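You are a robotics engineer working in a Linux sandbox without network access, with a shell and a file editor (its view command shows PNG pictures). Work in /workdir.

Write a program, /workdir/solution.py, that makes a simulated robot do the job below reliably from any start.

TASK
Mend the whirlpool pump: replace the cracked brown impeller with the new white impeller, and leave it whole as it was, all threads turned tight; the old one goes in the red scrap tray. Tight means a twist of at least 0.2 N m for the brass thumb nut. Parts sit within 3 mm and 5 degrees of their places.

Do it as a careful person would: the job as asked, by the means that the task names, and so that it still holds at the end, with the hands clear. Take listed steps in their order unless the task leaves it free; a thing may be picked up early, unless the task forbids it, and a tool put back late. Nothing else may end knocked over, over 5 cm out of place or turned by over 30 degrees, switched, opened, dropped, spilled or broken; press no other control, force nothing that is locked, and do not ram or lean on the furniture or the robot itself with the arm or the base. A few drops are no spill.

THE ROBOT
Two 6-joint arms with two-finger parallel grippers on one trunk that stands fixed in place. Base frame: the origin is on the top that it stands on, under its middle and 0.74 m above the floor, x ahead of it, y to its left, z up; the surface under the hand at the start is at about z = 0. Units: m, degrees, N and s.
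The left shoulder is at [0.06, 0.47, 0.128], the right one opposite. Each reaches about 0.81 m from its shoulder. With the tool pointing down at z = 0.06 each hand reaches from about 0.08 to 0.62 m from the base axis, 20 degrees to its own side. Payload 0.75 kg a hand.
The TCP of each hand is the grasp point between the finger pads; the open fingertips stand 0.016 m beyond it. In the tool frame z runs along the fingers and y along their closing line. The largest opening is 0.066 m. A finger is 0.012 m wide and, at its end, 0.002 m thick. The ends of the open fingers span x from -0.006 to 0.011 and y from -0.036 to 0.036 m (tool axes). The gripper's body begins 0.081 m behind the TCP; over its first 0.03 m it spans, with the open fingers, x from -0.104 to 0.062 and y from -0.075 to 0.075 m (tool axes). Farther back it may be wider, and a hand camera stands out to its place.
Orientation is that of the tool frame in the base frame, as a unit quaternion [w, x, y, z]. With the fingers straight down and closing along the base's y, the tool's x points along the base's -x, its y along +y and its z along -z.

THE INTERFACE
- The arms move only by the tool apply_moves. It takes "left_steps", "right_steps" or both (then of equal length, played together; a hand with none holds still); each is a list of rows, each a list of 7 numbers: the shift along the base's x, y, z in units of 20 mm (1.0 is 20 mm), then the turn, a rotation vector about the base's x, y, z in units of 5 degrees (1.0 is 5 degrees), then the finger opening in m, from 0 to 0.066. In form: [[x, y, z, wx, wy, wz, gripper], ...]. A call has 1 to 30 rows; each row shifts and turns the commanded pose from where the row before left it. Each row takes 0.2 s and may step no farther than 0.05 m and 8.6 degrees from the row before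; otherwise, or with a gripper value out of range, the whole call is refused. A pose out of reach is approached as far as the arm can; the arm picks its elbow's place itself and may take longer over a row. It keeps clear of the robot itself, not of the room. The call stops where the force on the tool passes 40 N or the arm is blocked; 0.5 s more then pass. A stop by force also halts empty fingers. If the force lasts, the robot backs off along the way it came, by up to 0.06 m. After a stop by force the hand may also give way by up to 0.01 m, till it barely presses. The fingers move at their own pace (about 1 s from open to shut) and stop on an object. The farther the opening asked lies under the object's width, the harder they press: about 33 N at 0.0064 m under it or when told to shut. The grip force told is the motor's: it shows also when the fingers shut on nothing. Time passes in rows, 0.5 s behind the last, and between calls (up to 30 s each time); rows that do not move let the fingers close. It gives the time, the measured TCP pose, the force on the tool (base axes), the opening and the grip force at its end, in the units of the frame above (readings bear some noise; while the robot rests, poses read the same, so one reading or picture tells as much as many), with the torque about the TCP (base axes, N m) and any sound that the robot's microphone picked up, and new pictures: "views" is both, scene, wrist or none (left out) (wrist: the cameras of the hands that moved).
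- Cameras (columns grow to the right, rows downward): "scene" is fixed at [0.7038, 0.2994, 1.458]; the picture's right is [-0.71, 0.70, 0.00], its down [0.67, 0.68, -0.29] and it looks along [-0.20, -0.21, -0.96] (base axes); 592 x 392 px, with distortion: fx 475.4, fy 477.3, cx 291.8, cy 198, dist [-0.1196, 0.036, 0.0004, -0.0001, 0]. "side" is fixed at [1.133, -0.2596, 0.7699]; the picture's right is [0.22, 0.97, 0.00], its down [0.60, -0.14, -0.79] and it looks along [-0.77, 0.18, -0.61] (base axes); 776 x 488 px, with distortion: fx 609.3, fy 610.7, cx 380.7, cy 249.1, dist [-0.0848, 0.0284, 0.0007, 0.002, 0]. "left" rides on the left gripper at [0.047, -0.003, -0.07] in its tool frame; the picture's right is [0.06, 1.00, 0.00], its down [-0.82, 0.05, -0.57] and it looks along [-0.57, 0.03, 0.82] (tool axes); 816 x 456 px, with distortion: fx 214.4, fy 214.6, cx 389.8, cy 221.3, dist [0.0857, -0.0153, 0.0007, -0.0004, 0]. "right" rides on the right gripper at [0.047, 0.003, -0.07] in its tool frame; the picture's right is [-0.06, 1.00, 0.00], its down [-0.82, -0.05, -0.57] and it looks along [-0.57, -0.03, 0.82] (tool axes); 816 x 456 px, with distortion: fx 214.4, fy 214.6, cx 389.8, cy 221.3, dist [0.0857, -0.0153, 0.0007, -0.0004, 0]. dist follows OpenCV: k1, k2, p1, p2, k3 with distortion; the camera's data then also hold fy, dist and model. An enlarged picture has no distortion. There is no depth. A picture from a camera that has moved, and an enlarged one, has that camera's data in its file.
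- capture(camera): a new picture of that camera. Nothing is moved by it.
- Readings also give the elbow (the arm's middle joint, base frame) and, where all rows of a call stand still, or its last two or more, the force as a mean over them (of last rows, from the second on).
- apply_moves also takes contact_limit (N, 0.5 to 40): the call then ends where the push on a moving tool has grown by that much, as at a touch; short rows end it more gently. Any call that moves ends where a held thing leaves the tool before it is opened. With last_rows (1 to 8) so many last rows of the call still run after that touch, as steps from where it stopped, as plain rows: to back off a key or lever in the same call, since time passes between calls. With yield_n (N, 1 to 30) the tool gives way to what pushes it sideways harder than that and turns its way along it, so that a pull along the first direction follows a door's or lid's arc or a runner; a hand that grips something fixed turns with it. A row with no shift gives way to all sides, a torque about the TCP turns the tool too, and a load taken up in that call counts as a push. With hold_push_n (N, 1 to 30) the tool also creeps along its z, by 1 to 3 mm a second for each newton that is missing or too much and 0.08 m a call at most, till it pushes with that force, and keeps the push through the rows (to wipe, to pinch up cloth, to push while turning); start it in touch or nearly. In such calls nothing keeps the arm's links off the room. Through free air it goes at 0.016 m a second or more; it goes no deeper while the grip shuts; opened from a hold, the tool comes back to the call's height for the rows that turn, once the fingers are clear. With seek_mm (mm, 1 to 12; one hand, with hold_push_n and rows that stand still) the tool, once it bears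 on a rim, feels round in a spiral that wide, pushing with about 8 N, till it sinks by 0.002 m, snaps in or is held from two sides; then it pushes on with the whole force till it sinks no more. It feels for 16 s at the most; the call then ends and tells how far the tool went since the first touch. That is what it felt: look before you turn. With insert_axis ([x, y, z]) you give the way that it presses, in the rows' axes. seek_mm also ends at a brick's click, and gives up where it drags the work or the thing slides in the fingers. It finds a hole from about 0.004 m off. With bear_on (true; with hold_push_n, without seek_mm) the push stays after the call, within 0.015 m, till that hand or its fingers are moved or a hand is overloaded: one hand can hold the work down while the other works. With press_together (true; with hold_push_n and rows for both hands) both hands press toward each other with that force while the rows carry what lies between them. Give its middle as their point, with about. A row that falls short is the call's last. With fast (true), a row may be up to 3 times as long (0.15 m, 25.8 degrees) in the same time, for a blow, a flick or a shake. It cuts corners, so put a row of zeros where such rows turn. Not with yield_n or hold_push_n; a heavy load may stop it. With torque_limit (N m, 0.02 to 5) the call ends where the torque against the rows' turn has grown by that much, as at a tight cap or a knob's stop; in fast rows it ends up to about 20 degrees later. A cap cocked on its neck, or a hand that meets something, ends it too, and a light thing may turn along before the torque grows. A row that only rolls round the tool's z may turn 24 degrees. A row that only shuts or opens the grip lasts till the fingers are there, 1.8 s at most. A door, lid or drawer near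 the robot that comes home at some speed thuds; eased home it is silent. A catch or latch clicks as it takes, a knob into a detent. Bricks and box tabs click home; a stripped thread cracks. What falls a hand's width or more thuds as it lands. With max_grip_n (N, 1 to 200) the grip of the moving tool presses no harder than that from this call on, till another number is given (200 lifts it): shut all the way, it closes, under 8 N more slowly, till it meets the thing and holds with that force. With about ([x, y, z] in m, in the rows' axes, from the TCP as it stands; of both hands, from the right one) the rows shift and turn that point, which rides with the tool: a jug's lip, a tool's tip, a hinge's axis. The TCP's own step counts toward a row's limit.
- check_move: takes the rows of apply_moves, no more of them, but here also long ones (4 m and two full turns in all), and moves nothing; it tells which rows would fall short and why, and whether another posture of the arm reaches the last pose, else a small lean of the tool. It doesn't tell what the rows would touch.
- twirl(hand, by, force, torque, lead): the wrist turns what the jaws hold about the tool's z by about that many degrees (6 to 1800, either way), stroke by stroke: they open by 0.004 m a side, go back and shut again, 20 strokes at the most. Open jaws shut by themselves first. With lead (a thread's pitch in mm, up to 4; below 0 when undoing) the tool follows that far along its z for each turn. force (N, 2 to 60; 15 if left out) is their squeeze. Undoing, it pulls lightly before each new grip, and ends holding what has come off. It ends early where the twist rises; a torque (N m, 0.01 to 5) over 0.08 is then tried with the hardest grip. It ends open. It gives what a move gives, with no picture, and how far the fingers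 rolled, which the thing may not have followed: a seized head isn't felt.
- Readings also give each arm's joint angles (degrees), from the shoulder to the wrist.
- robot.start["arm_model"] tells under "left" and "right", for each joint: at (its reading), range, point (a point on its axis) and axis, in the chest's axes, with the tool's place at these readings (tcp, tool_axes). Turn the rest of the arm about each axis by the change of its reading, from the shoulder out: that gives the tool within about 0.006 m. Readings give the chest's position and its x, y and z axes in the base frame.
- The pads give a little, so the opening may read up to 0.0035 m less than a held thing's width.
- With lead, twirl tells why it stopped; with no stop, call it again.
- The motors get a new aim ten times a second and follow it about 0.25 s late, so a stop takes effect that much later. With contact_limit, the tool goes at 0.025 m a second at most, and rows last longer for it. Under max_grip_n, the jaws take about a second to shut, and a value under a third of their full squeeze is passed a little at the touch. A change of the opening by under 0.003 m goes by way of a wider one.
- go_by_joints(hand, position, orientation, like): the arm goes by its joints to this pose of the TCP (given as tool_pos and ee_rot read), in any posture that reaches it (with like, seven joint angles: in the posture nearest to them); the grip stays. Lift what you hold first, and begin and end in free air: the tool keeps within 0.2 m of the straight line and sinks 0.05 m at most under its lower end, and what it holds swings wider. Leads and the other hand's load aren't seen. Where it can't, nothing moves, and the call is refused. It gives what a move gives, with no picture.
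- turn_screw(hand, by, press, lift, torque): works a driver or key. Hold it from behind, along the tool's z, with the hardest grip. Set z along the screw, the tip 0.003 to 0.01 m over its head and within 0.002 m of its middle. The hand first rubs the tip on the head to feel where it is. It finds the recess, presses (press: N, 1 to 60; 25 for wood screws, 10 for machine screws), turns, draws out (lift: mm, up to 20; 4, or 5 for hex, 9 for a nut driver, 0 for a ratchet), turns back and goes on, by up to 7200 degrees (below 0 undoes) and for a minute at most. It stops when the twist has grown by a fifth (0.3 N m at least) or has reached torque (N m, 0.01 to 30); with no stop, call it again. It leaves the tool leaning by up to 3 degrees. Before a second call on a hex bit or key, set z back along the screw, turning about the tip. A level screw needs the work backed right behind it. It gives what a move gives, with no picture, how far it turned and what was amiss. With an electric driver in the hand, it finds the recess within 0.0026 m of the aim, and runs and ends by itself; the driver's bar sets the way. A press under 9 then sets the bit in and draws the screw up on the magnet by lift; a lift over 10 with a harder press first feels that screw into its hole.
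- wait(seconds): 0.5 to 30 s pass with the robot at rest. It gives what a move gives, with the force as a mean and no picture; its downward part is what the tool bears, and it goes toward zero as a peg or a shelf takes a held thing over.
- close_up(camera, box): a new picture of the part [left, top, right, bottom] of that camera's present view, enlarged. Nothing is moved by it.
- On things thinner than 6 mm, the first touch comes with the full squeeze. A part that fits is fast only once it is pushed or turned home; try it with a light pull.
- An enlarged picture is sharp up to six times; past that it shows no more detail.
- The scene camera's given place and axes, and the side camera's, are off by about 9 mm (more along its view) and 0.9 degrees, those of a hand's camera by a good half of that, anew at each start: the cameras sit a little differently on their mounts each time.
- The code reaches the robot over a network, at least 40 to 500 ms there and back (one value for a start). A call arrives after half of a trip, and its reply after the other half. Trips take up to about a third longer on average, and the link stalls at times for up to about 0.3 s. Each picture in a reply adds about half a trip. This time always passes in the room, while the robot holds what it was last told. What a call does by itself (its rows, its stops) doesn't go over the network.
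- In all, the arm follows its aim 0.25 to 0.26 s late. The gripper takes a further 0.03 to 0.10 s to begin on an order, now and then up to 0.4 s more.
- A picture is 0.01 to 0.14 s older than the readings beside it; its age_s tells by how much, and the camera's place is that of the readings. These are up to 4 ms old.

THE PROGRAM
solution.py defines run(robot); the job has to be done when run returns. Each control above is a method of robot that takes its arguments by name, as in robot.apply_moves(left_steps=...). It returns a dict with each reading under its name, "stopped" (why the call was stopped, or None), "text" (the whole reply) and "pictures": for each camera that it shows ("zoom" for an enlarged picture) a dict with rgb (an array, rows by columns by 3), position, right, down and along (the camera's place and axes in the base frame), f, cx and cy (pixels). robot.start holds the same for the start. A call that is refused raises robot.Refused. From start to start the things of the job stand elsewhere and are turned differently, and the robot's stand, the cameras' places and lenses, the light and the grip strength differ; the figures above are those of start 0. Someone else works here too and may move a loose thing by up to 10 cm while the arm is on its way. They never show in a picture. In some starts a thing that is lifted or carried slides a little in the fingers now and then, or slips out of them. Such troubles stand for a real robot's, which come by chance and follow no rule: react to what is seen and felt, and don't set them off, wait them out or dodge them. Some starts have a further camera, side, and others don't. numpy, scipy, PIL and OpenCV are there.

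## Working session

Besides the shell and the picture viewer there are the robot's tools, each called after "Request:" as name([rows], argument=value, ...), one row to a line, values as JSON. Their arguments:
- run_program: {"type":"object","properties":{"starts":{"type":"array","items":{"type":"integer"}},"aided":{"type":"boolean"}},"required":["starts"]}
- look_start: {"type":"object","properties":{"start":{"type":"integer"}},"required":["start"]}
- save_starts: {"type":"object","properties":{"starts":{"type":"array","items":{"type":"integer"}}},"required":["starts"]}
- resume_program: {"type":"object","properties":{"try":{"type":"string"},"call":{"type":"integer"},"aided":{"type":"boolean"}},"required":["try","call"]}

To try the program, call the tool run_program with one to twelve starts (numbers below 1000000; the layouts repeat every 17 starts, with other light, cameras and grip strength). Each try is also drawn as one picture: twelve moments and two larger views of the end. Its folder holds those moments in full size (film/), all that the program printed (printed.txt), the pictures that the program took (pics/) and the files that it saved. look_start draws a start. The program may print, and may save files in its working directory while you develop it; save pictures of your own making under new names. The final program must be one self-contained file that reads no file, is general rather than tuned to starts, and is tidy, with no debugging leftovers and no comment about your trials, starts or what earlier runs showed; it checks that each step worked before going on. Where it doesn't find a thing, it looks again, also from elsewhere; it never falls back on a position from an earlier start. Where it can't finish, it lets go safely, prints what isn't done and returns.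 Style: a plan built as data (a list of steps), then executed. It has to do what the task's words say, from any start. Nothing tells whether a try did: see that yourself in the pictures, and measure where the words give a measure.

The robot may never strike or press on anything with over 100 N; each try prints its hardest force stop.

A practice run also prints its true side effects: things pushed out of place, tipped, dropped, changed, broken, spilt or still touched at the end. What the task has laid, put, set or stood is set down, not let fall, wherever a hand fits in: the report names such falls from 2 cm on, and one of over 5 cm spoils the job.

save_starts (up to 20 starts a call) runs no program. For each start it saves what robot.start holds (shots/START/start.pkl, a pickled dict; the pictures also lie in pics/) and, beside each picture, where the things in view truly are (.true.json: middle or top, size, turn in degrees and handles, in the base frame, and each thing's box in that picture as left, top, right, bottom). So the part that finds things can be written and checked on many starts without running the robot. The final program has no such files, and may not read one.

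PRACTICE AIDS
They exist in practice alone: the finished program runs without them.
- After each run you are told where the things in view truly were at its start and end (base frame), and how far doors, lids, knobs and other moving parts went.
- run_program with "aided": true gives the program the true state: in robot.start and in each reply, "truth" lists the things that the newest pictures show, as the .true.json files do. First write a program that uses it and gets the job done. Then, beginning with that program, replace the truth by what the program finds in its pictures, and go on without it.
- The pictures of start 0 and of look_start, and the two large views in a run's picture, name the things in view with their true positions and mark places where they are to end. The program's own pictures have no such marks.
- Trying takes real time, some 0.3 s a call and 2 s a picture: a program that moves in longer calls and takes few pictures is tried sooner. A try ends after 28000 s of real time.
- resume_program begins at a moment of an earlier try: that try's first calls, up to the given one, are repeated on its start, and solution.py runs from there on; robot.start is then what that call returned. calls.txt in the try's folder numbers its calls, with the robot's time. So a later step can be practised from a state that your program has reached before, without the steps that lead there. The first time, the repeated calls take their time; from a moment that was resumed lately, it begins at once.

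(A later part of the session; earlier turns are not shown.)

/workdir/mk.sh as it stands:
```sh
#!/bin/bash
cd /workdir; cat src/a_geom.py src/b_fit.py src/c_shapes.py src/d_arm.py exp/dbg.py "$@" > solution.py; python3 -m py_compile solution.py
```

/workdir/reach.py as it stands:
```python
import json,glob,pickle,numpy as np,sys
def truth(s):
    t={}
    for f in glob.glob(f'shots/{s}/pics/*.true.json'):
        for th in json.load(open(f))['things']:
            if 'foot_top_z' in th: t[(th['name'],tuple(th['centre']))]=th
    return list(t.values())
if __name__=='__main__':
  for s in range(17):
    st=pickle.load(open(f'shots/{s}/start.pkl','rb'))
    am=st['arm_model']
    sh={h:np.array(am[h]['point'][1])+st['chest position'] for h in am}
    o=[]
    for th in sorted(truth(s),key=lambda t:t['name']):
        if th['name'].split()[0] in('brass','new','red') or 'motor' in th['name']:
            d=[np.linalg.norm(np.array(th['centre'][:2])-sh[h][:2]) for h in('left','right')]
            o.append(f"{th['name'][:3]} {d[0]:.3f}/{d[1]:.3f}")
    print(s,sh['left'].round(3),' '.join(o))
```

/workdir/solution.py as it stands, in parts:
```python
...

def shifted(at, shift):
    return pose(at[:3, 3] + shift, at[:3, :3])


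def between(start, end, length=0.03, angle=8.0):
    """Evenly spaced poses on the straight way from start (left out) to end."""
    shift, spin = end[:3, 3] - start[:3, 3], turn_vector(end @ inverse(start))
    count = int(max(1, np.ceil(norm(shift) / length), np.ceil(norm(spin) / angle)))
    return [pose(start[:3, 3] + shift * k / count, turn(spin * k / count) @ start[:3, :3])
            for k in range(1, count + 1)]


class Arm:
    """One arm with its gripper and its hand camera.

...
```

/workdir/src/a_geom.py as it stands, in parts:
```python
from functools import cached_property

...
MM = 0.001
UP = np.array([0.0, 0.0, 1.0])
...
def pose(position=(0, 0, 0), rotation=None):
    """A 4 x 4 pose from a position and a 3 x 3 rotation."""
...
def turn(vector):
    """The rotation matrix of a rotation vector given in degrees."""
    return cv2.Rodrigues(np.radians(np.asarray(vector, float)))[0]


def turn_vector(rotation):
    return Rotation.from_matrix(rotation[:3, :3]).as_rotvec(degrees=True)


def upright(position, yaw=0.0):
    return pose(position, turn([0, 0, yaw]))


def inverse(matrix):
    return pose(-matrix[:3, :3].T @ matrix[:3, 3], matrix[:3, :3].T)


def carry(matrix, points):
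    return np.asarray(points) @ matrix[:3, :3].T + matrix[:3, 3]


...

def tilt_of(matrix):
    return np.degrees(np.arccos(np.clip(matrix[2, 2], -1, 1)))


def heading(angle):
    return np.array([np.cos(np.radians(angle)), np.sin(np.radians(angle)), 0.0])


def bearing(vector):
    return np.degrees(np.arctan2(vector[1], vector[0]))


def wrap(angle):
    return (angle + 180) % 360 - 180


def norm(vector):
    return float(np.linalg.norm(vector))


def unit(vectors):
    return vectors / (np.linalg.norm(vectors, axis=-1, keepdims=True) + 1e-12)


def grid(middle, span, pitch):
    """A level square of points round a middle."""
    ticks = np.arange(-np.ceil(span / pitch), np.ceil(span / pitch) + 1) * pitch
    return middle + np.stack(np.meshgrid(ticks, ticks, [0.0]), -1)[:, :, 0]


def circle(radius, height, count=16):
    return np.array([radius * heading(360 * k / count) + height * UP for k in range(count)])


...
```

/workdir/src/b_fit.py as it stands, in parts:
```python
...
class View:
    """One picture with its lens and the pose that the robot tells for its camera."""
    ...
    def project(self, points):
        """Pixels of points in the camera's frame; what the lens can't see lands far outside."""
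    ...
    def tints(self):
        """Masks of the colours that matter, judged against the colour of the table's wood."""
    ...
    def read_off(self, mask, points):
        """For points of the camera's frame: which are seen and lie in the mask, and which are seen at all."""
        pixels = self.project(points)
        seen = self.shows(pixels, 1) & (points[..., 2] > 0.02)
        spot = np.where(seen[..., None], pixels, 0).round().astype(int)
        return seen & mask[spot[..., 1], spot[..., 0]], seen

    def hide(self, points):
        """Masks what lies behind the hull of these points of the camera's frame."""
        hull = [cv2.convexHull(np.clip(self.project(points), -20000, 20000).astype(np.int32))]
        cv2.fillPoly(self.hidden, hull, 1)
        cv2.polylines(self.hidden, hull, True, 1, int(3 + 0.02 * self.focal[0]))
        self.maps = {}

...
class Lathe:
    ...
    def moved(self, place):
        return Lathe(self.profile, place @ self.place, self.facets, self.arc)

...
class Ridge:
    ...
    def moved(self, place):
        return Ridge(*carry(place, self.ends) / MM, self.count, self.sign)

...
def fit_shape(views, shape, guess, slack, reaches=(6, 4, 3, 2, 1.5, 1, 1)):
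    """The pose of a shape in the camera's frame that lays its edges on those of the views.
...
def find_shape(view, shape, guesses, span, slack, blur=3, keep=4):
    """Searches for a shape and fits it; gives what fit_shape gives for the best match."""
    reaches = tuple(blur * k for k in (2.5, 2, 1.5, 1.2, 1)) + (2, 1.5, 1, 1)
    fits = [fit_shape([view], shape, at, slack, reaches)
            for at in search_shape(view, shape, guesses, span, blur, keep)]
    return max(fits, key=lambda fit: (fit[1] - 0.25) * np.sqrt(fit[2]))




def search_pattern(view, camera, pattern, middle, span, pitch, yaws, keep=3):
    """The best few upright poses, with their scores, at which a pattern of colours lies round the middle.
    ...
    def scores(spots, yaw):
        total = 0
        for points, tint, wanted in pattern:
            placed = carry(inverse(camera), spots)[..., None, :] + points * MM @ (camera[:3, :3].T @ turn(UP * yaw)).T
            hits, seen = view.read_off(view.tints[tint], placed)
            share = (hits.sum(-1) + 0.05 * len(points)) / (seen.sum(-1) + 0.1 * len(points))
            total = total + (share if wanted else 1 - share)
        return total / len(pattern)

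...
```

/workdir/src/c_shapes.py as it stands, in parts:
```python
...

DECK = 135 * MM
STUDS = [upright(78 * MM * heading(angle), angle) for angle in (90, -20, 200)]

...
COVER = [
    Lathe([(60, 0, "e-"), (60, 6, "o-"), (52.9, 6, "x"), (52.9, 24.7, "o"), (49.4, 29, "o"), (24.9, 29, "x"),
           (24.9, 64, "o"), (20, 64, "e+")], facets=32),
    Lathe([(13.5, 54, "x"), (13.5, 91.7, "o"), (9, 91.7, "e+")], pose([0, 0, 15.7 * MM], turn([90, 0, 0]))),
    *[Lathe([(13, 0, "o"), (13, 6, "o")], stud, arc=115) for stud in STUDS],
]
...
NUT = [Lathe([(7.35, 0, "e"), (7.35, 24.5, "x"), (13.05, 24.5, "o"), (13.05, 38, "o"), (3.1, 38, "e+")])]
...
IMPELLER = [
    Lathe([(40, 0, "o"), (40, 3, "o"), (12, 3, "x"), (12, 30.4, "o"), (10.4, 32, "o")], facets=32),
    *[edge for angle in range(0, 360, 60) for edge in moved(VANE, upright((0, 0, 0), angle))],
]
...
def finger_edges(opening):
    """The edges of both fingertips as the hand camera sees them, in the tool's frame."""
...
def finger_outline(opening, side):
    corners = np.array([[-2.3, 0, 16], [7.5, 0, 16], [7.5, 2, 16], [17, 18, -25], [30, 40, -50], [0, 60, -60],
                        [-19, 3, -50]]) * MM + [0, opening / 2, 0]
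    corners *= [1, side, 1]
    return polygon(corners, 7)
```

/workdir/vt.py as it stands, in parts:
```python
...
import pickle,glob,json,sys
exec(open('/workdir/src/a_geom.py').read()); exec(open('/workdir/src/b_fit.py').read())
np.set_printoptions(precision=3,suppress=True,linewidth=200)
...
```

```bash
cd /workdir && cp -r src bak/src2 && python3 - <<'EOF'
import re
p='src/a_geom.py'; s=open(p).read()
s=s.replace('''def heading(angle):
    return np.array([np.cos(np.radians(angle)), np.sin(np.radians(angle)), 0.0])


def bearing(vector):
    return np.degrees(np.arctan2(vector[1], vector[0]))
''','''def shifted(at, shift):
    at = np.array(at)
    at[..., :3, 3] += shift
    return at


def heading(angle):
    angle = np.radians(angle)
    return np.stack([np.cos(angle), np.sin(angle), np.zeros_like(angle)], -1)


def bearing(vector):
    return np.degrees(np.arctan2(vector[..., 1], vector[..., 0]))
''')
s=s.replace('''def unit(vectors):
    return vectors / (np.linalg.norm(vectors, axis=-1, keepdims=True) + 1e-12)
''','''def lengths(vectors):
    return np.linalg.norm(vectors, axis=-1)


def unit(vectors):
    return vectors / (lengths(vectors)[..., None] + 1e-12)


def angle_between(first, second):
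    return np.degrees(np.arccos(np.clip(np.sum(first * second, -1), -1, 1)))


def excess(values):
    return np.maximum(values, 0)
''')
s=s.replace('''def tilt_of(matrix):
    return np.degrees(np.arccos(np.clip(matrix[2, 2], -1, 1)))''','''def tilt_of(matrix):
    return angle_between(matrix[..., :3, 2], UP)''')
s=s.replace('''    return np.array([radius * heading(360 * k / count) + height * UP for k in range(count)])''','''    return radius * heading(np.arange(count) * 360 / count) + height * UP''')
open(p,'w').write(s)
p='src/b_fit.py'; s=open(p).read()
s=s.replace('''np.sqrt(fit[2]))




def search_pattern''','''np.sqrt(fit[2]))


def search_pattern''')
s=s.replace('''            share = (hits.sum(-1) + 0.05 * len(points)) / (seen.sum(-1) + 0.1 * len(points))
            total = total + (share if wanted else 1 - share)
''','''            right = (hits if wanted else seen & ~hits).sum(-1)
            total = total + (right + 0.6 * (~seen).sum(-1)) / len(points)
''')
open(p,'w').write(s)
EOF
cat > src/d_arm.py <<'EOF'


# ---------------------------------------------------------------- the arms

OPEN, SHUT = 0.066, 0.0
PADS = 7 * MM
RUN_UP = (0.5, -2.2, -2.4, 1.2, 1.6, 1.2)


class Trouble(Exception):
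    """A step did not come out as it should."""


def grip_pose(point, yaw, lean=0.0):
    """The tool with its pads at a point: fingers down and leaning forward about their closing line, front to yaw."""
    ahead, lean = heading(yaw), np.radians(lean)[..., None]
    left, along = np.cross(UP, ahead), np.sin(lean) * ahead - np.cos(lean) * UP
    columns = np.stack(np.broadcast_arrays(np.cross(left, along), left, along, point - PADS * along), -1)
    return np.concatenate([columns, np.broadcast_to([0, 0, 0, 1], columns.shape[:-2] + (1, 4))], -2)


def grip_of(tool):
    """Point, yaw and lean of a tool pose: the reverse of grip_pose."""
    along, yaw = tool[..., :3, 2], bearing(tool[..., :3, 1]) - 90
    return tool[..., :3, 3] + PADS * along, yaw, np.degrees(np.arctan2(np.sum(along * heading(yaw), -1), -along[..., 2]))


def between(start, end, length=0.03):
    """Evenly spaced poses on the straight way from start (left out) to end, a row apart."""
    shift, spin = end[:3, 3] - start[:3, 3], turn_vector(end @ inverse(start))
    rolls = norm(shift) < 1e-9 and norm(np.cross(spin, start[:3, 2])) < 1e-6
    count = int(max(1, np.ceil(norm(shift) / length), np.ceil(norm(spin) / (23.5 if rolls else 8.4))))
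    return [pose(start[:3, 3] + shift * k / count, turn(spin * k / count) @ start[:3, :3])
            for k in range(1, count + 1)]


def close_up(robot, camera, lens, point, radius):
    """An enlarged picture round a point that is given in the camera's frame."""
    half = np.clip(lens.focal[0] * radius / max(point[2], 0.02), lens.size[1] / 12, lens.size[1] / 2)
    half = half * lens.size / lens.size[1]
    middle = np.clip(lens.project(point), half, lens.size - half)
    box = [int(round(edge)) for edge in (*(middle - half), *(middle + half))]
    return View(robot.close_up(camera=camera, box=box)["pictures"]["zoom"])


class Arm:
    """One arm with its gripper and its hand camera.

    Poses are given as the tool truly stands. The motors' readings are off from that by a small turn, the twist,
    which is measured from the pump, since that stands upright. An aim is a pose as the motors are told it.
    """

    def __init__(self, robot, side):
        self.robot, self.side = robot, side
        start, model = robot.start, robot.start["arm_model"][side]
        chest = pose(start["chest position"], np.array(start["chest axes"]).T)
        _, self.shoulder, _, elbow, _, wrist, _, tcp = carry(chest, [*model["point"], model["tcp"]])
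        self.upper, self.fore, self.palm = norm(elbow - self.shoulder), norm(wrist - elbow), norm(tcp - wrist)
        self.stretch = 0.977 * (self.upper + self.fore)
        self.parking = grip_pose([self.shoulder[0] + 0.24, self.shoulder[1], 0.325], 0.0, 15.0)
        self.twist, self.lag = np.eye(3), np.eye(4)
        self.load, self.grasp, self.calibrated = None, None, False
        self.note(start)
        self.aim, self.opening = self.read, OPEN
        self.lens = View(start["pictures"][side])
        self.mount = inverse(self.read) @ self.lens.pose

    def note(self, reply):
        w, x, y, z = reply[self.side + "_ee_rot"]
        self.read = pose(reply[self.side + "_tool_pos"], Rotation.from_quat([x, y, z, w]).as_matrix())
        self.width, self.joints = reply[self.side + "_width"], reply[self.side + "_joint angles"]
        self.push, self.torque = reply[self.side + "_force"][2], reply[self.side + "_wrist_torque"][2]
        self.reply = reply

    # ---- where the arm is and what it can reach

    def waist(self, at):
        return turn(UP * bearing(at[:3, 3] - self.shoulder))

    def as_true(self, at):
        return pose(at[:3, 3], self.waist(at) @ self.twist @ self.waist(at).T @ at[:3, :3])

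    def as_read(self, at):
        return pose(at[:3, 3], self.waist(at) @ self.twist.T @ self.waist(at).T @ at[:3, :3])

    @property
    def tool(self):
        return self.as_true(self.read)

    @property
    def camera(self):
        return self.tool @ self.mount

    def level(self, at):
        """Corrects the twist by a thing, seen at this pose, that truly stands upright; gives its pose anew."""
        in_tool = inverse(self.tool) @ at
        axis = self.waist(self.read).T @ (self.read @ in_tool)[:3, 2]
        self.twist = turn(unit(np.cross(axis, UP)) * angle_between(axis, UP))
        return self.tool @ in_tool

    def skeleton(self, tools):
        """Elbow, wrist and the six joint axes for a stack of tool poses."""
        wrist = tools[..., :3, 3] - self.palm * tools[..., :3, 2]
        span = wrist - self.shoulder
        length = lengths(span)[..., None]
        side = unit(np.cross(UP, span))
        ahead = np.minimum((self.upper ** 2 - self.fore ** 2 + length ** 2) / (2 * length), self.upper)
        elbow = self.shoulder + (ahead * span + np.sqrt(self.upper ** 2 - ahead ** 2) * np.cross(span, side)) / length
        fore = unit(wrist - elbow)
        return elbow, wrist, (UP, side, side, fore, unit(np.cross(fore, tools[..., :3, 2])), tools[..., :3, 2])

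    def strain(self, tools):
        """How awkward tool poses are for the arm; infinite where a joint would come near its end."""
        _, wrist, (_, side, _, fore, bend, along) = self.skeleton(tools)
        spare = self.stretch - lengths(wrist - self.shoulder)
        pitch, swivel = angle_between(fore, along), angle_between(bend, side)
        roll = angle_between(bend, tools[..., :3, 1])
        fine = ((spare > -1e-6) & (lengths((wrist - self.shoulder)[..., :2]) > 0.15)
                & (pitch > 14) & (pitch < 120) & (swivel < 100) & (roll < 166))
        return np.where(fine, 40 * excess(0.04 - spare) + (swivel / 50) ** 2 + (roll / 80) ** 2, np.inf)

    def in_reach(self, at):
        """The pose, drawn in toward the shoulder as far as the arm's length asks."""
        span = at[:3, 3] - self.palm * at[:3, 2] - self.shoulder
        widest = np.sqrt(excess(self.stretch ** 2 - span[2] ** 2))
        return shifted(at, -excess(norm(span[:2]) - widest) * heading(bearing(span)))

    # ---- moving

    def send(self, moves, length=0.03, torque_limit=None):
        """Plays aims and finger openings in their order. Tells whether the torque limit ended it."""
        rows = []
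        for move in moves:
            if np.isscalar(move):
                self.opening, move = move, self.aim
            for aim in between(self.aim, self.in_reach(move), length):
                shift, spin = aim[:3, 3] - self.aim[:3, 3], turn_vector(aim @ inverse(self.aim))
                rows.append([*map(float, shift / 0.02), *map(float, spin / 5), float(self.opening)])
                self.aim = aim
        limits = {"torque_limit": torque_limit} if torque_limit else {}
        for first in range(0, len(rows), 30):
            self.note(self.robot.apply_moves(**{self.side + "_steps": rows[first:first + 30]}, **limits))
            stopped = self.reply["stopped"]
            if stopped and "torque grew" in stopped:
                return True
            if stopped:
                self.aim = self.read
            if self.load:
                self.load.at = self.tool @ self.grasp
                if self.width < 0.5 * self.load.width or "left the tool" in (stopped or ""):
                    part, self.load, self.opening = self.load, None, self.load.opening
                    part.lost = True
                    if first + 30 < len(rows):
                        self.reset(self.read)
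                    raise Trouble(f"{part.name} slipped out of the fingers")
            if stopped:
                raise Trouble(f"the {self.side} arm was stopped: {stopped}")
        return False

    def reset(self, aim):
        """Tells the motors an aim close by outright, after a stop has left the last one unknown."""
        x, y, z, w = map(float, Rotation.from_matrix(aim[:3, :3]).as_quat())
        self.note(self.robot.go_by_joints(hand=self.side, position=aim[:3, 3].tolist(), orientation=[w, x, y, z],
                                          like=self.joints))
        self.aim = aim

    def follow(self, poses):
        self.send([self.as_read(at) for at in poses])

    def rise(self, height):
        self.send([shifted(self.aim, UP * height)], 0.01)

    def press(self, depth, force, step=2.5 * MM):
        """Goes on down by up to depth, till the tool bears on something with this force; tells whether it does."""
        free = self.push
        for _ in range(int(np.ceil(depth / step))):
            self.rise(-step)
            if self.push - free > force or "snap" in self.reply["text"]:
                return True
        return False

    def pull(self, height, force):
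        """Draws the tool up till it has risen by height or is held back with this force."""
        start = self.read[2, 3]
        for _ in range(9):
            self.rise(6 * MM)
            if self.read[2, 3] - start > height or -self.push > force:
                return

    def leading(self, target):
        """The aim that brings the tool to a target if it lags as it last did."""
        return pose(target[:3, 3] + self.lag[:3, 3], self.lag[:3, :3] @ self.as_read(target)[:3, :3])

    def note_lag(self):
        self.lag = pose(self.aim[:3, 3] - self.read[:3, 3], self.aim[:3, :3] @ self.read[:3, :3].T)

    def settle(self, target, tolerance=0.7 * MM, tries=2):
        """Brings the tool exactly to a pose close by.

        Friction holds each joint anywhere within a band. So all of them come in from the same side each time, the
        side from which they come when the tool is lowered, and the lag of one run is taken up in the next.
        """
        for _ in range(tries):
            aim = self.leading(target)
            elbow, wrist, axes = self.skeleton(aim)
            back = np.eye(4)
            for point, axis, angle in zip((self.shoulder, self.shoulder, elbow, wrist, wrist, wrist), axes, RUN_UP):
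                back = back @ pose(point, turn(axis * angle)) @ pose(-point)
            self.send([back @ aim, back @ aim, *between(back @ aim, aim, 0.012)])
            self.note_lag()
            miss = self.read[:3, 3] - target[:3, 3]
            if norm(miss[:2]) < tolerance and abs(miss[2]) < 3 * tolerance:
                return

    # ---- seeing

    def look(self, point=None, radius=0.03):
        """A picture of the hand camera with the fingers masked; with a point, also an enlarged one round that."""
        self.lens = View(self.robot.capture(camera=self.side)["pictures"][self.side])
        views = [self.lens]
        if point is not None:
            views.append(close_up(self.robot, self.side, self.lens, carry(inverse(self.camera), point), radius))
        for view in views:
            for side in (-1, 1):
                view.hide(carry(inverse(self.mount), finger_outline(self.width, side)))
        return views

    def mask(self, views, shape, at):
        """Masks a thing at this pose in the pictures."""
        for body in moved(shape, inverse(self.camera) @ at):
            for radius, low, high in body.drums:
                for view in views:
                    view.hide(carry(body.place, np.vstack([circle(radius, low), circle(radius, high)])))

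    def fit(self, views, shape, guess, slack):
        """The pose of a shape close to a guess, and the share of its edges that were found."""
        at, share, count = fit_shape(views, shape, inverse(self.camera) @ guess, np.array(slack, float))
        return self.camera @ at, share * min(1.0, count / 30)

    def find(self, views, shape, guesses, span, slack):
        """Like fit, for a shape that lies within span of one of the guesses."""
        at, _, _ = find_shape(views[0], shape, inverse(self.camera) @ np.array(guesses), span, np.array(slack, float))
        return self.fit(views, shape, self.camera @ at, slack)

    def calibrate(self):
        """Measures from the fingertips where the hand camera truly sits."""
        self.lens = View(self.robot.capture(camera=self.side)["pictures"][self.side])
        edges, told = finger_edges(self.width), inverse(self.mount)
        slack = np.array([8, 8, 8, 0.3, 0.3, 0.3])
        at, _, _ = find_shape(self.lens, edges, [told @ pose([0, 0, z * MM]) for z in range(-16, 17, 2)], 0.016,
                              slack, blur=2, keep=5)
        zoom = close_up(self.robot, self.side, self.lens, carry(at, [0, 0, 0.004]), 0.024)
        at, share, _ = fit_shape([self.lens, zoom], edges, pose(at[:3, 3], told[:3, :3]), slack, (4, 3, 2, 1.5, 1, 1))
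        if share > 0.6:
            self.mount, self.calibrated = inverse(at), True
        return share
EOF
grep -h -E "pump [01]\.[0-9]+|held [01]|found|near |left the tool|torque grew" runs/01[0456]_start0/printed.txt | cut -c1-260 | awk 'NR%5==0' | head -50; grep -h "left the tool" runs/*/printed.txt | cut -c130-400 | head -3;  grep -h "torque grew" runs/*/printed.txt | cut -c100-500 | head -3
```

```text
    at- pump 0.82 450 twist [-2.7  0.7  0. ] [297.1  37.9 135.4] yaw 117.7 ax [-0. -0.]
    lifted pump 0.85 392 twist [-2.6  0.2  0. ] [297.4  38.4 135.3] yaw 118.2 ax [ 0. -0.]
    at0 pump 0.77 277 twist [-2.7  0.1  0. ] [299.5  39.8 133.8] yaw 118.3 ax [-0.  0.]
    s15 pump 0.71 221 twist [-1.8  0.1  0. ] [299.8  38.6 135.5] yaw 118.8 ax [ 0. -0.]
    near pump 0.81 353 twist [-2.3  0.2  0. ] [300.6  37.4 136.1] yaw 118.4 ax [-0. -0.]
    s7 pump 0.85 293 twist [-1.3  0.2  0. ] [299.8  38.  135.1] yaw 117.5 ax [-0.  0.]
    cover pump 0.79 595 twist [-1.8 -0.2  0. ] [298.3  38.3 134.6] yaw 117.5 ax [0. 0.]
    old pump 0.90 655 twist [-2.4 -0.   0. ] [297.6  38.9 134. ] yaw 117.9 ax [-0.  0.]
    align pump 0.85 276 twist [-2.5  0.   0. ] [298.3  38.6 135. ] yaw 117.7 ax [-0.  0.]
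    held 0.86 123
    near 0.79 518 [-95.5 169.8  -1.4] yaw 61.0 ax [-2.   0.9]
    align pump 0.66 43 twist [-2.6  0.3  0. ] [297.5  38.4 134.3] yaw 117.9 ax [-0.  0.]
    held 0.80 370
    nut pump 0.81 386 twist [-2.5  0.2  0. ] [298.3  38.5 135.7] yaw 118.0 ax [-0.  0.]
    held 0.71 164
    c1 pump 0.80 585 twist [-2.6 -0.   0. ] [298.   38.1 134.6] yaw 117.8 ax [ 0. -0.]
    imp pump 0.88 259 twist [-2.5 -0.1  0. ] [298.4  38.1 134.4] yaw 117.9 ax [0. 0.]
    held 0.91 123
    align pump 0.84 286 twist [-2.6  0.   0. ] [298.2  38.6 134.5] yaw 117.8 ax [0. 0.]
    held 0.86 122
    pushed pump 0.86 322 twist [-2.4  0.1  0. ] [298.   38.9 134.4] yaw 117.5 ax [-0.  0.]
    c0 pump 0.85 595 twist [-2.4 -0.1  0. ] [297.9  37.8 135.2] yaw 117.6 ax [-0.  0.]
    held 0.80 345
    pressed pump 0.71 43 twist [-2.9  0.2  0. ] [298.1  37.2 134.6] yaw 117.9 ax [-0.  0.]
    held 0.80 348
    nut pump 0.82 310 twist [-2.5  0.2  0. ] [298.6  37.9 134.2] yaw 117.6 ax [0. 0.]
    held 0.39 166
    up pump 0.81 253 twist [-2.4  0.3  0. ] [298.3  37.4 133.6] yaw 117.2 ax [ 0. -0.]
    held 0.73 174
    align pump 0.71 234 twist [-2.2  0.4  0. ] [298.3  37.3 135.2] yaw 117.3 ax [ 0. -0.]
    held 0.41 79
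    found 0.81 131 [223.1 247.   -0.6] yaw 0.0 ax [ 0.1 -0.1]
    align pump 0.76 324 twist [-2.3 -0.2  0. ] [293.5  38.8 132.9] yaw 118.4 ax [ 0. -0.]
    held 0.31 46
ow 4 (left hand): the held thing left the tool; the commanded pose is now the measured one
ow the measured one
0.47, 0.13, -0.38] stopped in row 13 (left hand): the torque grew by the amount asked; the commanded pose is now the measured one
```

```bash
cd /workdir && python3 - <<'EOF'
p='src/d_arm.py'; s=open(p).read()
a=s.index('    def in_reach(self, at):'); b=s.index('    def reset(self, aim):')
s=s[:a]+'''    def in_reach(self, tools):
        """The poses, drawn in toward the shoulder as far as the arm's length asks."""
        span = tools[..., :3, 3] - self.palm * tools[..., :3, 2] - self.shoulder
        widest = np.sqrt(excess(self.stretch ** 2 - span[..., 2] ** 2))
        return shifted(tools, -excess(lengths(span[..., :2]) - widest)[..., None] * heading(bearing(span)))

    # ---- moving

    def send(self, moves, torque_limit=None):
        """Plays aims and finger openings in their order. Tells whether the torque limit ended it."""
        rows, last, opening = [], self.aim, self.opening
        for move in moves:
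            if np.isscalar(move):
                opening, move = move, last
            for aim in between(last, self.in_reach(move)):
                shift, spin = aim[:3, 3] - last[:3, 3], turn_vector(aim @ inverse(last))
                rows.append((aim, [*map(float, shift / 0.02), *map(float, spin / 5), float(opening)]))
                last = aim
        limits = {"torque_limit": torque_limit} if torque_limit else {}
        for first in range(0, len(rows), 30):
            aims, steps = zip(*rows[first:first + 30])
            self.note(self.robot.apply_moves(**{self.side + "_steps": list(steps)}, **limits))
            stopped = self.reply["stopped"] or ""
            self.aim, self.opening = self.read if stopped else aims[-1], steps[-1][-1]
            if self.load:
                part = self.load
                part.at = self.tool @ self.grasp
                if self.width < 0.5 * part.width or "left the tool" in stopped:
                    self.load, part.lost = None, True
                    raise Trouble(f"{part.name} slipped out of the fingers")
            if "torque grew" in stopped:
                return True
            if stopped:
                raise Trouble(f"the {self.side} arm was {stopped}")
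        return False

'''+s[b:]
s=s.replace('''        self.send([shifted(self.aim, UP * height)], 0.01)''','''        self.send(between(self.aim, shifted(self.aim, UP * height), 0.01))''')
open(p,'w').write(s)
p='src/c_shapes.py'; s=open(p).read()
s=s.rstrip('\n')+'''


@dataclass(eq=False)
class Part:
    """A loose part of the pump, with its frame at the middle of its underside. Lengths are in metres."""

    name: str
    shape: list
    tint: str
    radius: float
    height: float
    pinch: float                # the height at which it is gripped
    width: float                # its width there
    period: int                 # the turn after which it looks the same, 0 for a round thing
    seat: np.ndarray            # its place in the pump's frame
    on_pump: np.ndarray = None  # where it is in that frame, as long as it is on the pump
    at: np.ndarray = None
    lost: bool = False
    thread: float = 0.0         # the degrees that a nut is still to be undone

    @property
    def opening(self):
        return min(self.width + 0.02, 0.066)

    @property
    def rise(self):
        """How far the hand goes up to be well clear of it."""
        return self.height - self.pinch + 0.04

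    @property
    def middle(self):
        return carry(self.at, UP * self.pinch)

    def slack(self, shift, tilt):
        return [shift, shift, shift, tilt, tilt, tilt if self.period else 0.01]


def pump_parts():
    """The parts by name, as they are at the start."""
    nuts = [Part(name, NUT, "brass", 0.013, 0.038, 0.030, 0.0255, 0, shifted(stud, UP * NUT_TIGHT), thread=2400)
            for name, stud in zip(NUTS, STUDS)]
    old, new = (Part(name, IMPELLER, tint, 0.04, 0.032, 0.027, 0.024, 60, pose(UP * 4 * MM))
                for name, tint in ((OLD, "dark"), (NEW, "pale")))
    cover = Part(LID, COVER, "pale", 0.092, 0.064, 0.044, 0.05, 360, pose())
    for part in (*nuts, old, cover):
        part.on_pump = part.seat
    return {part.name: part for part in (*nuts, old, new, cover)}
'''
s=s.replace('''DECK = 135 * MM
''','''NUTS = ("the first nut", "the second nut", "the third nut")
OLD, NEW, LID = "the brown impeller", "the white impeller", "the cover"

DECK = 135 * MM
NUT_TIGHT, NUT_LOOSE, STUD_TIP, SHAFT_TIP = 6 * MM, 12 * MM, 21 * MM, 26 * MM
''')
open(p,'w').write(s)
p='src/a_geom.py'; s=open(p).read()
s=s.replace('from functools','from dataclasses import dataclass\nfrom functools')
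open(p,'w').write(s)
EOF
cat > src/e_room.py <<'EOF'


# ---------------------------------------------------------------- room for the arms

HAND_BALLS = np.array([(0, -55, -96, 22), (0, -20, -96, 22), (0, 20, -96, 22), (0, 55, -96, 22), (-76, 0, -108, 32),
                       (-40, 0, -104, 25), (40, 0, -90, 22), (0, 0, -135, 38), (0, 0, -170, 35)]) * MM
FINGER_BALLS = np.array([(2, 1, 12, 4), (1, 5, -8, 9), (0, 8, -35, 16), (0, 10, -62, 20)]) * MM
SPINS, LEANS = np.arange(-165.0, 166, 15), np.arange(0.0, 41, 10)
LEAFLET_TOP = 0.265


def outside(first, second):
    """The distance from a corner, given the distances from its two faces."""
    return np.hypot(excess(first), excess(second)) + np.minimum(np.maximum(first, second), 0)


class Room:
    """What stands on the table, and the choice of grips, places and routes that keep clear of it."""

    def __init__(self, arms, parts):
        self.arms, self.parts = arms, parts
        self.pump = self.leaflet = self.tray = self.table = self.free = None
        self.floor = LEAFLET_TOP

    def place_pump(self, at):
        self.pump = at
        for part in self.parts:
            if part.on_pump is not None:
                part.at = at @ part.on_pump

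    def map_table(self, view, camera):
        """Notes for points all over the table how much bare wood lies round each."""
        points = grid(np.array([0.15, 0, 0]), 0.75, 0.01)
        wood, _ = view.read_off(view.tints["wood"], carry(inverse(camera), points))
        wood = cv2.morphologyEx(wood.astype(np.uint8), cv2.MORPH_CLOSE, np.ones((2, 2), np.uint8))
        self.table = points[::3, ::3].reshape(-1, 3)
        self.free = 0.01 * cv2.distanceTransform(wood, cv2.DIST_L2, 5)[::3, ::3].ravel()

    def drums(self, *skipped):
        """The obstacles as upright drums: x, y, radius and top. The robot's mast and feet come first."""
        drums = [(0, 0, 0.034, 2.0), (0, 0, 0.05, 0.13), *[(*arm.shoulder[:2], 0.11, 0.12) for arm in self.arms]]
        if self.pump is not None:
            x, y, deck = self.pump[:3, 3]
            drums += [(x, y, 0.133, 0.015), (x, y, 0.093, deck - 3 * MM)]
            drums += [(*(self.pump @ stud)[:2, 3], 3 * MM, deck + STUD_TIP) for stud in STUDS]
        for part in self.parts:
            if part.at is not None and not part.lost and part not in skipped:
                x, y, z = part.at[:3, 3]
                drums += [(x, y, part.radius, z + 0.3 * part.height), (x, y, part.width / 2, z + part.height)]
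        return np.array(drums)

    def clearance(self, arm, tools, opening, part=None, laden=False):
        """How far the arm keeps from all but the part, at each of these poses; if laden, with its load."""
        finger = FINGER_BALLS + [0, opening / 2, 0, 0]
        balls = [HAND_BALLS, finger, finger * [1, -1, 1, 1]]
        if laden:
            rim = carry(arm.grasp, circle(arm.load.radius - 0.01, 0.01, 8))
            balls.append(np.column_stack([rim, np.full(8, 0.01)]))
        balls = np.vstack(balls)
        hand = tools[..., None, :3, 3] + balls[:, :3] @ np.swapaxes(tools[..., :3, :3], -1, -2)
        elbow, wrist, _ = arm.skeleton(tools)
        links = [wrist + (elbow - wrist) * k for k in np.linspace(0, 1, 7)]
        links += [elbow + (arm.shoulder - elbow) * k for k in (0.15, 0.3)]
        centres = np.concatenate([hand, np.stack(links, -2)], -2)
        drums = self.drums(part, arm.load)
        gaps = outside(lengths(centres[..., None, :2] - drums[:, :2]) - drums[:, 2], centres[..., 2:] - drums[:, 3])
        gaps = gaps.min(-1)
        if self.leaflet is not None:
            x, y, z = np.moveaxis(carry(inverse(self.leaflet), centres), -1, 0)
            front, back = -0.89 * (y + 0.0965) + 0.455 * z, 0.977 * (y - 0.0965) + 0.212 * z
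            across = np.maximum(np.maximum(front, back), z - LEAFLET_TOP)
            gaps = np.minimum(gaps, outside(np.abs(x) - 0.21, across) - 0.015)
        gaps = gaps - np.concatenate([balls[:, 3], np.full(len(links), 0.035)])
        return np.minimum(gaps.min(-1), (hand[..., 2] - balls[:, 3]).min(-1) - self.floor)

    def costs(self, arm, tools, opening, rise=0.0, part=None, extra=0.0):
        """What it costs to work at these poses and rise from them; infinite where that can't be done."""
        ends = np.stack([tools, shifted(tools, UP * rise)])
        costs = extra + arm.strain(ends).max(0) + tilt_of(-tools) / 10
        order = np.argsort(costs)
        judged, costs[order[300:]] = order[:300], np.inf
        gaps = self.clearance(arm, ends[:, judged], opening, part).min(0)
        costs[judged] += np.where(gaps > 0, 100 * excess(0.025 - gaps), np.inf)
        return costs

    def spots(self, part, rest=np.eye(4)):
        """The poses on the free table at which a part can be laid aside, and what speaks against each."""
        drums = self.drums(part)
        taken = (lengths(self.table[:, None, :2] - drums[:, :2]) - drums[:, 2]).min(1)
        spare = np.minimum(self.free, taken) - part.radius
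        points, spare = self.table[spare > 0.025], spare[spare > 0.025]
        extra = 5 * lengths((points - self.pump[:3, 3])[:, :2]) + 40 * excess(0.08 - spare)
        turned = np.array([upright((0, 0, 0), yaw) @ rest for yaw in range(0, 360, 30)])
        goals = shifted(np.tile(turned, (len(points), 1, 1, 1)), points[:, None])
        return goals.reshape(-1, 4, 4), np.repeat(extra, len(turned))

    def seats(self, part):
        """The poses in which a part sits in its place on the pump, and what speaks against each."""
        goals = [self.pump @ part.seat @ upright((0, 0, 0), yaw) for yaw in range(0, 360, part.period or 15)]
        return np.array(goals), np.zeros(len(goals))

    def best_goal(self, arm, part, grasp, goals):
        """The cost and the pose of the goal that an arm serves best with a part in this grasp."""
        poses, extra = goals
        if not len(poses):
            return np.inf, None
        tools = poses @ inverse(grasp)
        blind = (poses[:, 2, 3] > DECK / 2) & (grip_of(tools)[2] < -12)
        costs = self.costs(arm, tools, part.opening, part.rise, part, np.where(blind, np.inf, extra))
        return costs.min(), poses[costs.argmin()]

    def best_grip(self, part, goals, at_work):
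        """The arm, yaw and lean with which a part is best taken up to reach one of the goals, or None."""
        options = []
        for arm in self.arms:
            if abs(part.at[2, 2]) > 0.7:
                yaws, leans = bearing(part.middle - arm.shoulder) + SPINS, LEANS
            else:
                yaws, leans = bearing(part.at[:3, 2]) + np.array([0, 180]), np.arange(-40.0, 56, 5)
            yaws, leans = (values.ravel() for values in np.meshgrid(yaws, leans))
            costs = self.costs(arm, grip_pose(part.middle, yaws, leans), part.opening, part.rise, part,
                               0.7 * (arm is not at_work))
            options += [option for option in zip(costs, [arm] * len(costs), yaws, leans) if np.isfinite(option[0])]
        lowest, best = np.inf, None
        for cost, arm, yaw, lean in sorted(options, key=lambda option: option[0]):
            if cost < lowest:
                grasp = inverse(grip_pose(part.middle, yaw, lean)) @ part.at
                cost += self.best_goal(arm, part, grasp, goals)[0]
                if cost < lowest:
                    lowest, best = cost, (arm, yaw, lean)
        return best

    def stance(self, nut, point):
        """The arm, the lean and the range of yaws with which a nut is turned in the least time."""
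        options = []
        for arm in self.arms:
            yaws = bearing(point - arm.shoulder) + np.arange(-160.0, 161, 5)
            for lean in (0.0, 10.0, 20.0, 30.0):
                costs = self.costs(arm, grip_pose(point, yaws, lean), STROKE_GAP, 0.025, nut)
                for count in range(8, 27 if lean else len(yaws) + 1):
                    means = np.lib.stride_tricks.sliding_window_view(costs, count).mean(1)
                    first = means.argmin()
                    seconds = 2400 * (0.4 / (8 if lean else 23) + 3.5 / (5 * count - 5))
                    options.append((seconds + 20 * means[first], arm, lean, yaws[first], yaws[first + count - 1]))
        cost, *stance = min(options, key=lambda option: option[0])
        if not np.isfinite(cost):
            raise Trouble(f"no arm has room to turn {nut.name}")
        return stance

    def vantage(self, arms, point, offsets, leans=LEANS):
        """The best arm and pose among those that stand off from a point by (ahead, left, up) in the hand's axes."""
        options = []
        for arm in arms:
            yaws = (bearing(point - arm.shoulder) + SPINS)[:, None]
            tools = np.array([grip_pose(point + ahead * heading(yaws) + left * heading(yaws + 90) + up * UP, yaws, leans)
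                              for ahead, left, up in offsets]).reshape(-1, 4, 4)
            costs = self.costs(arm, tools, OPEN)
            options.append((costs.min(), arm, tools[costs.argmin()]))
        cost, arm, tool = min(options, key=lambda option: option[0])
        if not np.isfinite(cost):
            raise Trouble("no arm has room to look there")
        return arm, tool

    def route(self, arm, goal):
        """Poses that lead from the arm's aim to a goal: up, round the shoulder, and down again."""
        def polar(tool):
            point, yaw, lean = grip_of(tool)
            span = point - arm.shoulder
            return np.array([norm(span[:2]), bearing(span), point[2], wrap(yaw - bearing(span)), lean])

        def poses(states):
            radius, waist, height, spin, lean = np.moveaxis(states, -1, 0)
            points = arm.shoulder * [1, 1, 0] + radius[..., None] * heading(waist) + height[..., None] * UP
            return arm.in_reach(grip_pose(points, waist + spin, lean))

        def via(end, radius, height, spin, lean):
            return [min(end[0], radius), end[1], max(end[2], height), end[3] * spin, max(end[4], lean)]

        start, end = polar(arm.as_true(arm.aim)), polar(goal)
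        corners = np.array([[start, via(start, *choice), via(end, *choice), end] for choice in product(
            (1.0, 0.42, 0.34, 0.26), np.arange(0.15, 0.44, 0.035), (1, 0), (-90, 15, 35))])
        legs = np.diff(corners, axis=1)
        rows = np.max([np.hypot(np.hypot(legs[..., 0], legs[..., 2]), np.radians(legs[..., 1]) * corners[:, 1:, 0]) / 0.028,
                       np.hypot(np.abs(legs[..., 1] + legs[..., 3]), legs[..., 4]) / 8], 0)
        tools = poses(corners[:, :3, None] + legs[:, :, None] * np.linspace(0, 1, 13)[:, None])
        gaps = self.clearance(arm, shifted(tools, -0.012 * UP), arm.opening, laden=arm.load is not None)
        ends = min(gaps[0, 0, 0], gaps[0, -1, -1], 0.0)
        blocked = (gaps < ends - 0.004) | (np.isinf(arm.strain(tools)) & np.isfinite(arm.strain(tools[0, 0, 0])))
        costs = np.sum((rows + 1) * (1 + 8 * np.mean(excess(1 - gaps / 0.04) ** 2, 2) + 1000 * blocked.mean(2)), 1)
        best = costs.argmin()
        if blocked[best].sum() > 2:
            raise Trouble(f"the {arm.side} arm finds no free way")
        route = []
        for corner, leg, count in zip(corners[best], legs[best], np.ceil(rows[best]).astype(int)):
            if count:
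                route += list(poses(corner + leg * np.minimum(np.arange(1, count + 2) / count, 1)[:, None]))
        return route[:-1] + [goal]
EOF
sed -i 's/^from functools import cached_property/from functools import cached_property\nfrom itertools import product/' src/a_geom.py
sed -i 's/^OPEN, SHUT = 0.066, 0.0/OPEN, SHUT, STROKE_GAP = 0.066, 0.0, 0.038/' src/d_arm.py
python3 - <<'EOF'
exec(open('/workdir/reach.py').read().split("if __name__")[0])
for s in range(17):
    T=truth(s)
    print(s,[(t['name'][:6],t.get('yaw')) for t in T if any(k in t['name'] for k in('motor','brown','cover'))])
EOF
```

```text
0 [('pump m', 119.0), ('pump c', 119.0), ('cracke', 119.0)]
1 [('pump m', 121.0), ('pump c', 121.0), ('cracke', 121.0)]
2 [('pump m', 147.0), ('pump c', 147.0), ('cracke', 147.0)]
3 [('pump m', -170.0), ('pump c', -170.0), ('cracke', -170.0)]
4 [('pump m', -94.0), ('pump c', -94.0), ('cracke', -94.0)]
5 [('pump m', 125.0), ('pump c', 125.0), ('cracke', 125.0)]
6 [('pump m', 140.0), ('pump c', 140.0), ('cracke', 140.0)]
7 [('pump m', 97.0), ('pump c', 97.0), ('cracke', 97.0)]
8 [('pump m', -178.0), ('pump c', -178.0), ('cracke', -178.0)]
9 [('pump m', 177.0), ('pump c', 177.0), ('cracke', 177.0)]
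10 [('pump m', 112.0), ('pump c', 112.0), ('cracke', 112.0)]
11 [('pump m', 107.0), ('pump c', 107.0), ('cracke', 107.0)]
12 [('pump m', -76.0), ('pump c', -76.0), ('cracke', -76.0)]
13 [('pump m', 123.0), ('pump c', 123.0), ('cracke', 123.0)]
14 [('pump m', 126.0), ('pump c', 126.0), ('cracke', 126.0)]
15 [('pump m', -51.0), ('pump c', -51.0), ('cracke', -51.0)]
16 [('pump m', 176.0), ('pump c', 176.0), ('cracke', 176.0)]
```

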